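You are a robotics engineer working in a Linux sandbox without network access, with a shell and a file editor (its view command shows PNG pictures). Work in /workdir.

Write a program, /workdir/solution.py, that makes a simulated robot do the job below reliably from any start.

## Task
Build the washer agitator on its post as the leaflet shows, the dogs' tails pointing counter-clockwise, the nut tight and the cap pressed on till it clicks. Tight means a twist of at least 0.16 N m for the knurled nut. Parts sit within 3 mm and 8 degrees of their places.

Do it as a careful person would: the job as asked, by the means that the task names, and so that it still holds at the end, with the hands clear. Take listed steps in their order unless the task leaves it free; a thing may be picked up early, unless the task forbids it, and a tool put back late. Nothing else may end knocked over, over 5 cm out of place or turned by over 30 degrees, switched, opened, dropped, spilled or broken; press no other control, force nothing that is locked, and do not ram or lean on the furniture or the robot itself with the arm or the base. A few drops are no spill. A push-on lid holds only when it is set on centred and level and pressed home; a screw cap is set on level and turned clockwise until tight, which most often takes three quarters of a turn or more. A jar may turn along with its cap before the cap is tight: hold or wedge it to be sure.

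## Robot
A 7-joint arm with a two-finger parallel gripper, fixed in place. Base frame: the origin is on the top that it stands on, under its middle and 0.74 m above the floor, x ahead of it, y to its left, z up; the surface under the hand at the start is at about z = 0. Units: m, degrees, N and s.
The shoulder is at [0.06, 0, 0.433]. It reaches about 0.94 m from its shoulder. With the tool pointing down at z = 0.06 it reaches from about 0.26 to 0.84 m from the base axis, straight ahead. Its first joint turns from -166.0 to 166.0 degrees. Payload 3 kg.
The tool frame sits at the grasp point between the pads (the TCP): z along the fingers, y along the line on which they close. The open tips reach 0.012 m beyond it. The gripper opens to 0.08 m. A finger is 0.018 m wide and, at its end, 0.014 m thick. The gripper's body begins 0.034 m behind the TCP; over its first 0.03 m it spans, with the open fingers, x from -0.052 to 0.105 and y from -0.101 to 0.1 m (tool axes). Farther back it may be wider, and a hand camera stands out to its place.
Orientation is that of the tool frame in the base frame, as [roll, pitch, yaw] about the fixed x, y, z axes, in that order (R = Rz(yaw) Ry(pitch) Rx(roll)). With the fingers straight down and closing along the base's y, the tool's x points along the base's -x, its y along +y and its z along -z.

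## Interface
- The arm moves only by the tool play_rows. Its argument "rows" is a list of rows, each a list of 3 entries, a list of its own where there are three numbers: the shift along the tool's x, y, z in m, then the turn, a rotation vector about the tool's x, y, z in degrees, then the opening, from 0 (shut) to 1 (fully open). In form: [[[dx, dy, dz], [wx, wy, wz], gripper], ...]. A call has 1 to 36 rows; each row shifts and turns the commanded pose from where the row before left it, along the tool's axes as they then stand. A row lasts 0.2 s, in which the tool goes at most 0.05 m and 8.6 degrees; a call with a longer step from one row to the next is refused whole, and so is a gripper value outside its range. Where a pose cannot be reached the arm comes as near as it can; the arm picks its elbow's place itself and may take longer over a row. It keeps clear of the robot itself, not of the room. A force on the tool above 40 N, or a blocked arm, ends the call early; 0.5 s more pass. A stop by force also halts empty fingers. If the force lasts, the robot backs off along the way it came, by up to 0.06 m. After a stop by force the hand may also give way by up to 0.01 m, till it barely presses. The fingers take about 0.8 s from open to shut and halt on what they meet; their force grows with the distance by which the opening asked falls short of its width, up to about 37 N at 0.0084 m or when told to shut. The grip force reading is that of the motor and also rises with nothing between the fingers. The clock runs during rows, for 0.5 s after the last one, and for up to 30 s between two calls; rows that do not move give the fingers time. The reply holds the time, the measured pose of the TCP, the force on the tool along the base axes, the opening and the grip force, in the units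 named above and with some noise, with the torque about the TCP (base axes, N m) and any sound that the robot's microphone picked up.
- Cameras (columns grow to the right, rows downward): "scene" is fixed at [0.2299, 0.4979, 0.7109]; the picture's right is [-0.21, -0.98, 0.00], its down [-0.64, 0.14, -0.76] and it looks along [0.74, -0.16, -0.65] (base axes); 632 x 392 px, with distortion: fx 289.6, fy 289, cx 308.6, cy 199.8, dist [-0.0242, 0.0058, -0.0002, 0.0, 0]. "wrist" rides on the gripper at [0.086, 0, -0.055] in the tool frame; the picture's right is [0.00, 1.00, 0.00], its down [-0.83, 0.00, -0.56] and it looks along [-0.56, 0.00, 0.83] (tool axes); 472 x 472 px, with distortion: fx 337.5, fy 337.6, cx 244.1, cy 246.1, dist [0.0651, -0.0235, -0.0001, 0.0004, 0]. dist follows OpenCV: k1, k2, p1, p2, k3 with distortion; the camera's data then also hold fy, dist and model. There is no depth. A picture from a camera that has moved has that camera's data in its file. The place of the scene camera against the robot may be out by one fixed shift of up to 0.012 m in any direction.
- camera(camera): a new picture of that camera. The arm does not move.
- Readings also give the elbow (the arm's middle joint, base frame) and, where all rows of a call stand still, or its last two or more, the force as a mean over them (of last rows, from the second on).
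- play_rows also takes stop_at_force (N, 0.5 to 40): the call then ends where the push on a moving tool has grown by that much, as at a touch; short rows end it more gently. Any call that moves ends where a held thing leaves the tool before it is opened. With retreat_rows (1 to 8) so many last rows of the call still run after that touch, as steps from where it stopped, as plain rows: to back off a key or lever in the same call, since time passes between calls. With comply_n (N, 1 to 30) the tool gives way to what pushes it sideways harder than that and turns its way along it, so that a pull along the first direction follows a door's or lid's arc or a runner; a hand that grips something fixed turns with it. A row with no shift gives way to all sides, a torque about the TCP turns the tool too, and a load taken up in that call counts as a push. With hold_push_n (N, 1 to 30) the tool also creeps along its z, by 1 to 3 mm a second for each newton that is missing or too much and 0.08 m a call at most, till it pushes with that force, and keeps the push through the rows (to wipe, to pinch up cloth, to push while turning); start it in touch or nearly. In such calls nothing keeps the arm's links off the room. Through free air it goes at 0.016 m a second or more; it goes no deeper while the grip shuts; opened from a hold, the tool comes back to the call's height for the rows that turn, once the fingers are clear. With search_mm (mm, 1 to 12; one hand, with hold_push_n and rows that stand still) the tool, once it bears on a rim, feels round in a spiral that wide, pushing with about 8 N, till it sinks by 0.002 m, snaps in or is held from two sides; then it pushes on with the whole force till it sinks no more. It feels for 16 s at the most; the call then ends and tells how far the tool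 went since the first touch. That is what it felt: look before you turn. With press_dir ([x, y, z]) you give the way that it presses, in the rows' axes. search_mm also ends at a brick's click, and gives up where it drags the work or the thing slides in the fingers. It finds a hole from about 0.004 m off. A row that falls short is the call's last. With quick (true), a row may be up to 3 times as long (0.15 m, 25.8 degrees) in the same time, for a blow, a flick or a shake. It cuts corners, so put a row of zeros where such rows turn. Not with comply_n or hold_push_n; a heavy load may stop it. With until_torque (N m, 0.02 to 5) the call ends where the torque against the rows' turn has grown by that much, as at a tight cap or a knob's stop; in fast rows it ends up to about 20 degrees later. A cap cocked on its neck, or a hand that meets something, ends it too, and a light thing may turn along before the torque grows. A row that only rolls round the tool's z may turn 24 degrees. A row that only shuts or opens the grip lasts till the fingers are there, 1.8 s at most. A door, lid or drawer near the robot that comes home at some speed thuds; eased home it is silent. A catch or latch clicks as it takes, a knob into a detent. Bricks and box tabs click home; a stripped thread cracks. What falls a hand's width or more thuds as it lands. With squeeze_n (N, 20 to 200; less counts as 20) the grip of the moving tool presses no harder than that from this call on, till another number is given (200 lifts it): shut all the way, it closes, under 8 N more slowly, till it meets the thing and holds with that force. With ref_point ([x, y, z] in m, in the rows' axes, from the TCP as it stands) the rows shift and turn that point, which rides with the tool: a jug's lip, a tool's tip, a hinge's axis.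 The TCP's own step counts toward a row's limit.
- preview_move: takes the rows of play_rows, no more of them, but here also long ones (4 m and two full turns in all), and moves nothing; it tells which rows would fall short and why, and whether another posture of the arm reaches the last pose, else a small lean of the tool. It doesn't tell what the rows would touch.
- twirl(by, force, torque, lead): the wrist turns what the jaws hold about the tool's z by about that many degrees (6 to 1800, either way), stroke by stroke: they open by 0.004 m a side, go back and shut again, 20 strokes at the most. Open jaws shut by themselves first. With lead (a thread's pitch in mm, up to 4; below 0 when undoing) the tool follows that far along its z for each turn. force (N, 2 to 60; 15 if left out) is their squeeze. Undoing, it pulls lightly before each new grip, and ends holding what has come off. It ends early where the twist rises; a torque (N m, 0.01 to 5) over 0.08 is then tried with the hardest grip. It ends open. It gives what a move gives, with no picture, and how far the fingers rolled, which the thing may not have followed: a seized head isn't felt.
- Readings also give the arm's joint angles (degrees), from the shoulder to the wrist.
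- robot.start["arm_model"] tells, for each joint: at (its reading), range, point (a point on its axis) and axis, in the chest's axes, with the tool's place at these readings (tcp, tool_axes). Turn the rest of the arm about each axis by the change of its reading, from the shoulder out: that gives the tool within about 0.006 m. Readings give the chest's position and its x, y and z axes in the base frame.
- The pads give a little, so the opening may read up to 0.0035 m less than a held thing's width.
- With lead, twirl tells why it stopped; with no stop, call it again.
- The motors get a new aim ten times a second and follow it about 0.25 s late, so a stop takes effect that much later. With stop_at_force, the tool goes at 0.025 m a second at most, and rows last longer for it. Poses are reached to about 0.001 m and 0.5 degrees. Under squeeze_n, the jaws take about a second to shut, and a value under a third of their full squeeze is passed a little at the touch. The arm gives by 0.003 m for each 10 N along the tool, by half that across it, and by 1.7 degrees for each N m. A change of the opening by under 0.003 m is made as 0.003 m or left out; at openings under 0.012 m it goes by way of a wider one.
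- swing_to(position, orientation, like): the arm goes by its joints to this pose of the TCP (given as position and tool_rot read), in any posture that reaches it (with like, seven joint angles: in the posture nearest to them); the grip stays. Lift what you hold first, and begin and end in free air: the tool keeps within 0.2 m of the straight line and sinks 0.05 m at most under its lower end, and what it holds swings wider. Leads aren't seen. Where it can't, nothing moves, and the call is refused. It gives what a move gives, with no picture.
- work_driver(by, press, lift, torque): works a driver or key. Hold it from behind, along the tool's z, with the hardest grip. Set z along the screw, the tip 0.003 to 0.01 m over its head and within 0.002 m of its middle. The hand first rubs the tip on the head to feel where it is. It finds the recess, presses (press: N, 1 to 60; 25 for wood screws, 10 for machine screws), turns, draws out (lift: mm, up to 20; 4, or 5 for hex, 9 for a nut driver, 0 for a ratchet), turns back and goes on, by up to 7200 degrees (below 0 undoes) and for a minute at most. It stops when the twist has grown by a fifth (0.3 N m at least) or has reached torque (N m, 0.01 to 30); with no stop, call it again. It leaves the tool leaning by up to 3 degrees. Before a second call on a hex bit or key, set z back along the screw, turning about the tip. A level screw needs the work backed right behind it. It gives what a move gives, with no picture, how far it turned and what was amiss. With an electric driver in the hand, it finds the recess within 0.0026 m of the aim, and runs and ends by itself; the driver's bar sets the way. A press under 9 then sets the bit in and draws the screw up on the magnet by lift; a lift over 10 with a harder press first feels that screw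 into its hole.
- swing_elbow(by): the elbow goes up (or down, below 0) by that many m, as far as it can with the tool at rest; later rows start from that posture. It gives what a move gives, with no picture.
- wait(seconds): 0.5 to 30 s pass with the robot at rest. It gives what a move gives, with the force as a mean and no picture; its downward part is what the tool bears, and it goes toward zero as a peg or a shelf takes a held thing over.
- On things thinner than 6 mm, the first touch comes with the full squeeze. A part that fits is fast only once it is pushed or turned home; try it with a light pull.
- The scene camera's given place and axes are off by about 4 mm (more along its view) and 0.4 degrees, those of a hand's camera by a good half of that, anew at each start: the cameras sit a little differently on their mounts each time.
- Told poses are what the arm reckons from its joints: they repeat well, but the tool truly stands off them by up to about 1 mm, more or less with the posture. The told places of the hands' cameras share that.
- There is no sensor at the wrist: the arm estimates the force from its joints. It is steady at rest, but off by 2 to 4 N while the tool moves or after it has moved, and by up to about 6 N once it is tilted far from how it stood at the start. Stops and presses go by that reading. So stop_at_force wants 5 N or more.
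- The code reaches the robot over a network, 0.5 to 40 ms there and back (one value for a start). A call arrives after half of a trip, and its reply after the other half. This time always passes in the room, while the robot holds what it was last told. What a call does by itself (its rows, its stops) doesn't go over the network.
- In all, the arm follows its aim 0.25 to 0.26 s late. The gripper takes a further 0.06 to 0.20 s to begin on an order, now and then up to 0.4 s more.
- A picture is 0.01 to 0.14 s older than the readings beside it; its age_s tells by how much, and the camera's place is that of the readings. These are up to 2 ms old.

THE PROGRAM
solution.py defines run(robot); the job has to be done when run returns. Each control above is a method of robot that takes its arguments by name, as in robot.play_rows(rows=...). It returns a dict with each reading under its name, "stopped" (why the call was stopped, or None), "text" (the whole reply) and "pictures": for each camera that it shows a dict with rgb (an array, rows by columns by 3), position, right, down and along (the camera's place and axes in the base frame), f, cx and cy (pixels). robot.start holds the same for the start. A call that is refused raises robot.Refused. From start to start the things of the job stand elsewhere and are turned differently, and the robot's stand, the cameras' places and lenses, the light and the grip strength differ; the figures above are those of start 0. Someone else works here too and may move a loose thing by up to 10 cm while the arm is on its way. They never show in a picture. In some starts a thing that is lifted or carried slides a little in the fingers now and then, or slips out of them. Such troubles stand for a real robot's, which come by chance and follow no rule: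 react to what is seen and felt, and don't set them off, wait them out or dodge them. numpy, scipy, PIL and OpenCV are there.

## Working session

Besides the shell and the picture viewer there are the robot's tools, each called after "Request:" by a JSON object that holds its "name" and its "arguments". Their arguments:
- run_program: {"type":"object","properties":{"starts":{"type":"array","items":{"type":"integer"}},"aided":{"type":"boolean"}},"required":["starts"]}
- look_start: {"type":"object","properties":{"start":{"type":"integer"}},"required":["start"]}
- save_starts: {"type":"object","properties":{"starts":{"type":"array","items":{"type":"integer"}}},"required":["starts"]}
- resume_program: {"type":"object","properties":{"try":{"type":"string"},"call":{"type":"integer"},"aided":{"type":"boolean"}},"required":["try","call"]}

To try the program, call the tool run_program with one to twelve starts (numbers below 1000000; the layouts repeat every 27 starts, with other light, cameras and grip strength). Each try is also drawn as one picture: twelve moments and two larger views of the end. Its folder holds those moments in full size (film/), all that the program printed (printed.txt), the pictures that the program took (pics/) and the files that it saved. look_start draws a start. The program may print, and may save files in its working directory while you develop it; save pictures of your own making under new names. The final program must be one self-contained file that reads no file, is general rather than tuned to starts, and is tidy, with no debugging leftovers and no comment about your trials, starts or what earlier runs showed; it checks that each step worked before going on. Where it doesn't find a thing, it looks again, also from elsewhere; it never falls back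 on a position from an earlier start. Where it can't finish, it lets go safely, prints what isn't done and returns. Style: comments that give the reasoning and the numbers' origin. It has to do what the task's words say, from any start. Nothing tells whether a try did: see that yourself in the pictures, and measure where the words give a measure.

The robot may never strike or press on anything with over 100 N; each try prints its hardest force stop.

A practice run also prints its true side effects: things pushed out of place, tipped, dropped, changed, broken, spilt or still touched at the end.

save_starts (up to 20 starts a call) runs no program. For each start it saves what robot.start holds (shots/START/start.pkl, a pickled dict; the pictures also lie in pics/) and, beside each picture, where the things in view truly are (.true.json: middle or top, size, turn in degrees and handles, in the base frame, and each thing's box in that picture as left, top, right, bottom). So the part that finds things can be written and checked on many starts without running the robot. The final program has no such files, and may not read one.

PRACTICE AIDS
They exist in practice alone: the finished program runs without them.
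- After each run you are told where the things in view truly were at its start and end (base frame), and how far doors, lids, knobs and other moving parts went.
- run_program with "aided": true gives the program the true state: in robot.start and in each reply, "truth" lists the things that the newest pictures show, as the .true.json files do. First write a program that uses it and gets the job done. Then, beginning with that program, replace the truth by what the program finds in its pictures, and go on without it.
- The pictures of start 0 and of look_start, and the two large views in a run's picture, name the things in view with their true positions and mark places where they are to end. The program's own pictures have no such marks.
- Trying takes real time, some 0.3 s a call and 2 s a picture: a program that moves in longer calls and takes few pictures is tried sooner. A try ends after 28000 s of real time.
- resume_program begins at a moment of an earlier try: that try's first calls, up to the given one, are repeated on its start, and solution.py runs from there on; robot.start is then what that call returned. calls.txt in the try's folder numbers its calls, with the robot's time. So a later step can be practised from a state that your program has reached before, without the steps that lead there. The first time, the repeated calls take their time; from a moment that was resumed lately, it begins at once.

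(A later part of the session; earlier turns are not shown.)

View /workdir/tmp/m.png

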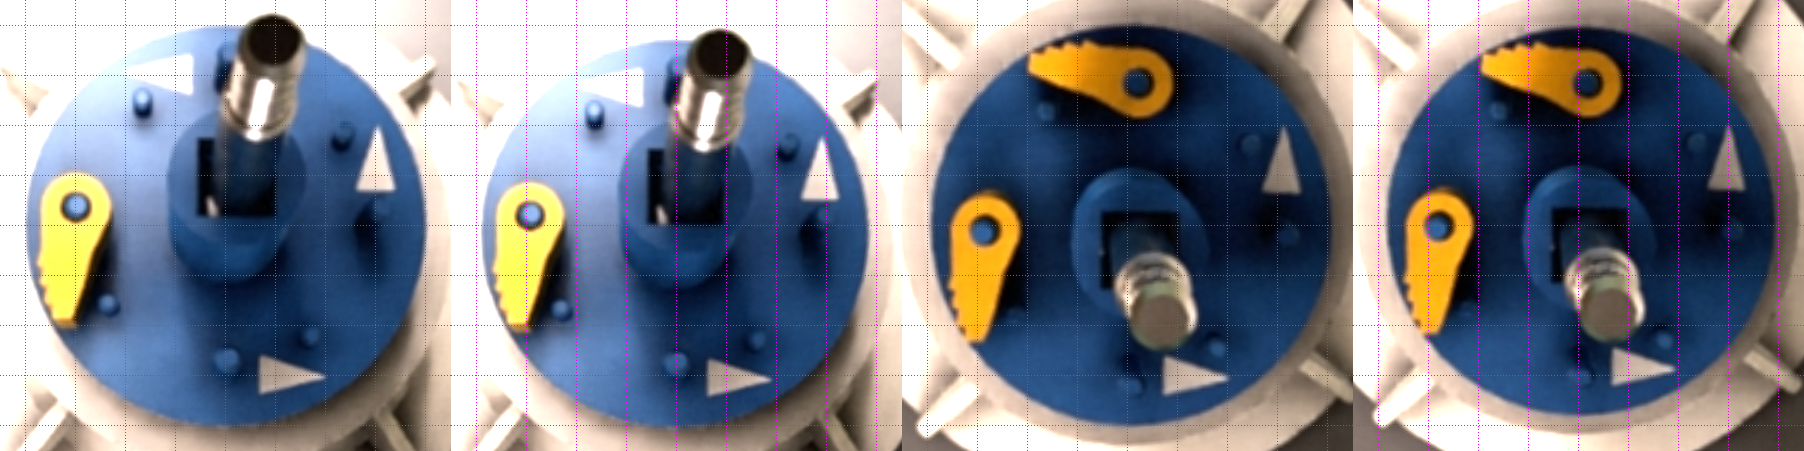

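```bash
cd /workdir && f(){ awk -v a="#$2 " -v b="#$3 " 'index($0,a){p=1} p{print} index($0,b)&&p&&/play_/{exit}' runs/$1/notes.txt | cut -c1-150; echo; }; f 025_start13 171 179; f 025_start3 197 205; f 026_start0 257 265
```

```text
 L62 #171 et dog m1.00 p[463.9 -22.8 92.2] yaw-179.7 lean0.9 d[1.2 -0.1 0.9] r[-0.1 -1.  -0.2]
 L63 #171 et cam m0.72 p[488.8 -21.3 60.3] yaw0.2 lean0.0 d[-1.3 -0.2 -0.1] r[ 0.   0.  -0.2]
  #172 play_ 3  t225.1 p[461.0 -29.0 106.9] F[0.2, -2.5, 0.4] o25.3 g40.3  
  #173 play_ 5 {'stop_at_force': 8} t226.7 p[461.2 -28.8 97.9] F[-1.0, -1.5, 0.3] o25.3 g39.9  
 L64 #174 et dog m0.97 p[461.3 -22.4 82.0] yaw-179.6 lean0.8 d[-0.2 -0.0 0.0] r[0.  0.6 0.1]
 L65 #174 et cam m0.74 p[488.8 -21.1 60.2] yaw2.1 lean0.0 d[-1.3 0.0 -0.2] r[0.  0.  1.8]
  #175 play_ 3  t227.9 p[460.9 -30.5 98.1] F[-0.8, -0.1, -0.9] o25.3 g40.3  
  #176 play_ 5 {'stop_at_force': 6} t229.1 p[461.1 -29.6 92.3] F[-1.4, -1.0, 0.5] o25.3 g40.2  stopped in row 3: TOUCH
  #177 play_ 4 {'hold_push_n': 10, 'search_mm': 2.5} t236.0 p[460.3 -29.8 80.3] F[0.2, -1.3, -0.8] o25.3 g40.3  the tool went since the first touch: [
 L66 #178 et dog m0.88 p[460.3 -23.5 63.9] yaw-177.3 lean0.6 d[-0.1 0.0 -0.3] r[-0.   0.4 -0.7]
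  #179 play_ 1  t237.0 p[460.1 -29.8 80.2] F[-1.4, -1.4, -1.8] o35.4 g0.0  

  #197 play_ 4 {'stop_at_force': 8} t260.9 p[405.8 275.3 109.0] F[1.4, 0.1, -0.1] o25.5 g27.0  
 L70 #198 et dog m0.80 p[411.4 278.8 92.1] yaw135.0 lean1.8 d[0.5 0.0 0.1] r[ 0.  -1.9  0.4]
 L71 #198 et cam m0.80 p[431.0 260.0 60.6] yaw45.0 lean0.0 d[-0.3 0.0 0.0] r[ 0.  -0.   0.4]
  #199 play_ 3  t262.1 p[406.0 275.3 109.2] F[1.0, -0.3, 0.6] o25.5 g26.9  
  #200 play_ 5 {'stop_at_force': 8} t263.7 p[405.8 275.2 99.1] F[0.8, -0.2, 0.1] o25.5 g27.1  
 L72 #201 et dog m0.81 p[410.6 279.3 81.5] yaw135.0 lean0.2 d[-0.2 0.0 -0.6] r[-0.   0.  -0.1]
 L73 #201 et cam m0.82 p[430.9 259.9 60.5] yaw45.2 lean0.0 d[-0.5 -0.0 -0.1] r[ 0.  -0.   0.6]
  #202 play_ 3  t264.9 p[405.9 275.1 100.2] F[1.2, -0.2, -0.9] o25.5 g27.2  
  #203 play_ 5 {'stop_at_force': 6} t266.8 p[405.3 274.4 81.3] F[0.8, -0.2, 1.0] o25.5 g27.6  stopped in row 5: TOUCH
 L74 #204 et dog m0.92 p[410.4 278.6 63.7] yaw135.1 lean0.4 d[0.0 -0.1 0.0] r[-0.   0.3 -0.3]
  #205 play_ 1  t267.9 p[405.4 274.4 81.3] F[0.9, -0.2, 0.7] o35.7 g0.1  

  #257 play_ 4 {'stop_at_force': 8} t404.9 p[548.4 101.5 170.5] F[1.1, -1.1, 1.0] o25.5 g36.9  
 L531 #258 et dog m0.81 p[541.3 102.1 154.1] yaw-89.6 lean0.5 d[0.1 0.0 0.3] r[ 0.  -0.3  0.2]
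 L532 #258 et cam m0.87 p[540.2 130.1 59.6] yaw-93.2 lean0.0 d[0.3 -0.5 -0.1] r[-0.  -0.  -3.6]
  #259 play_ 3  t406.2 p[546.2 100.5 170.4] F[1.1, -1.3, 1.5] o25.5 g36.8  
  #260 play_ 18 {'stop_at_force': 8} t410.3 p[546.1 100.3 97.9] F[0.2, -1.7, 1.5] o25.5 g36.9  
 L533 #261 et dog m0.97 p[539.2 101.3 81.8] yaw-93.3 lean0.4 d[0.1 -0.0 0.3] r[-0.   0.4 -0.1]
 L534 #261 et cam m0.80 p[540.1 129.9 60.1] yaw-93.2 lean0.0 d[0.4 -0.6 0.4] r[-0.   0.  -3.6]
  #262 play_ 3  t411.6 p[546.1 100.1 97.7] F[0.6, -2.1, 0.5] o25.5 g36.9  
  #263 play_ 5 {'stop_at_force': 6} t413.4 p[546.6 99.9 81.2] F[1.0, -0.4, 1.9] o25.5 g36.9  stopped in row 5: TOUCH
 L535 #264 et dog m0.97 p[539.7 100.9 65.3] yaw-93.3 lean0.4 d[-0.2 -0.0 -0.1] r[0.  0.6 0.1]
  #265 play_ 1  t414.4 p[546.5 99.9 81.1] F[0.9, -0.6, 1.3] o35.5 g0.0  
```

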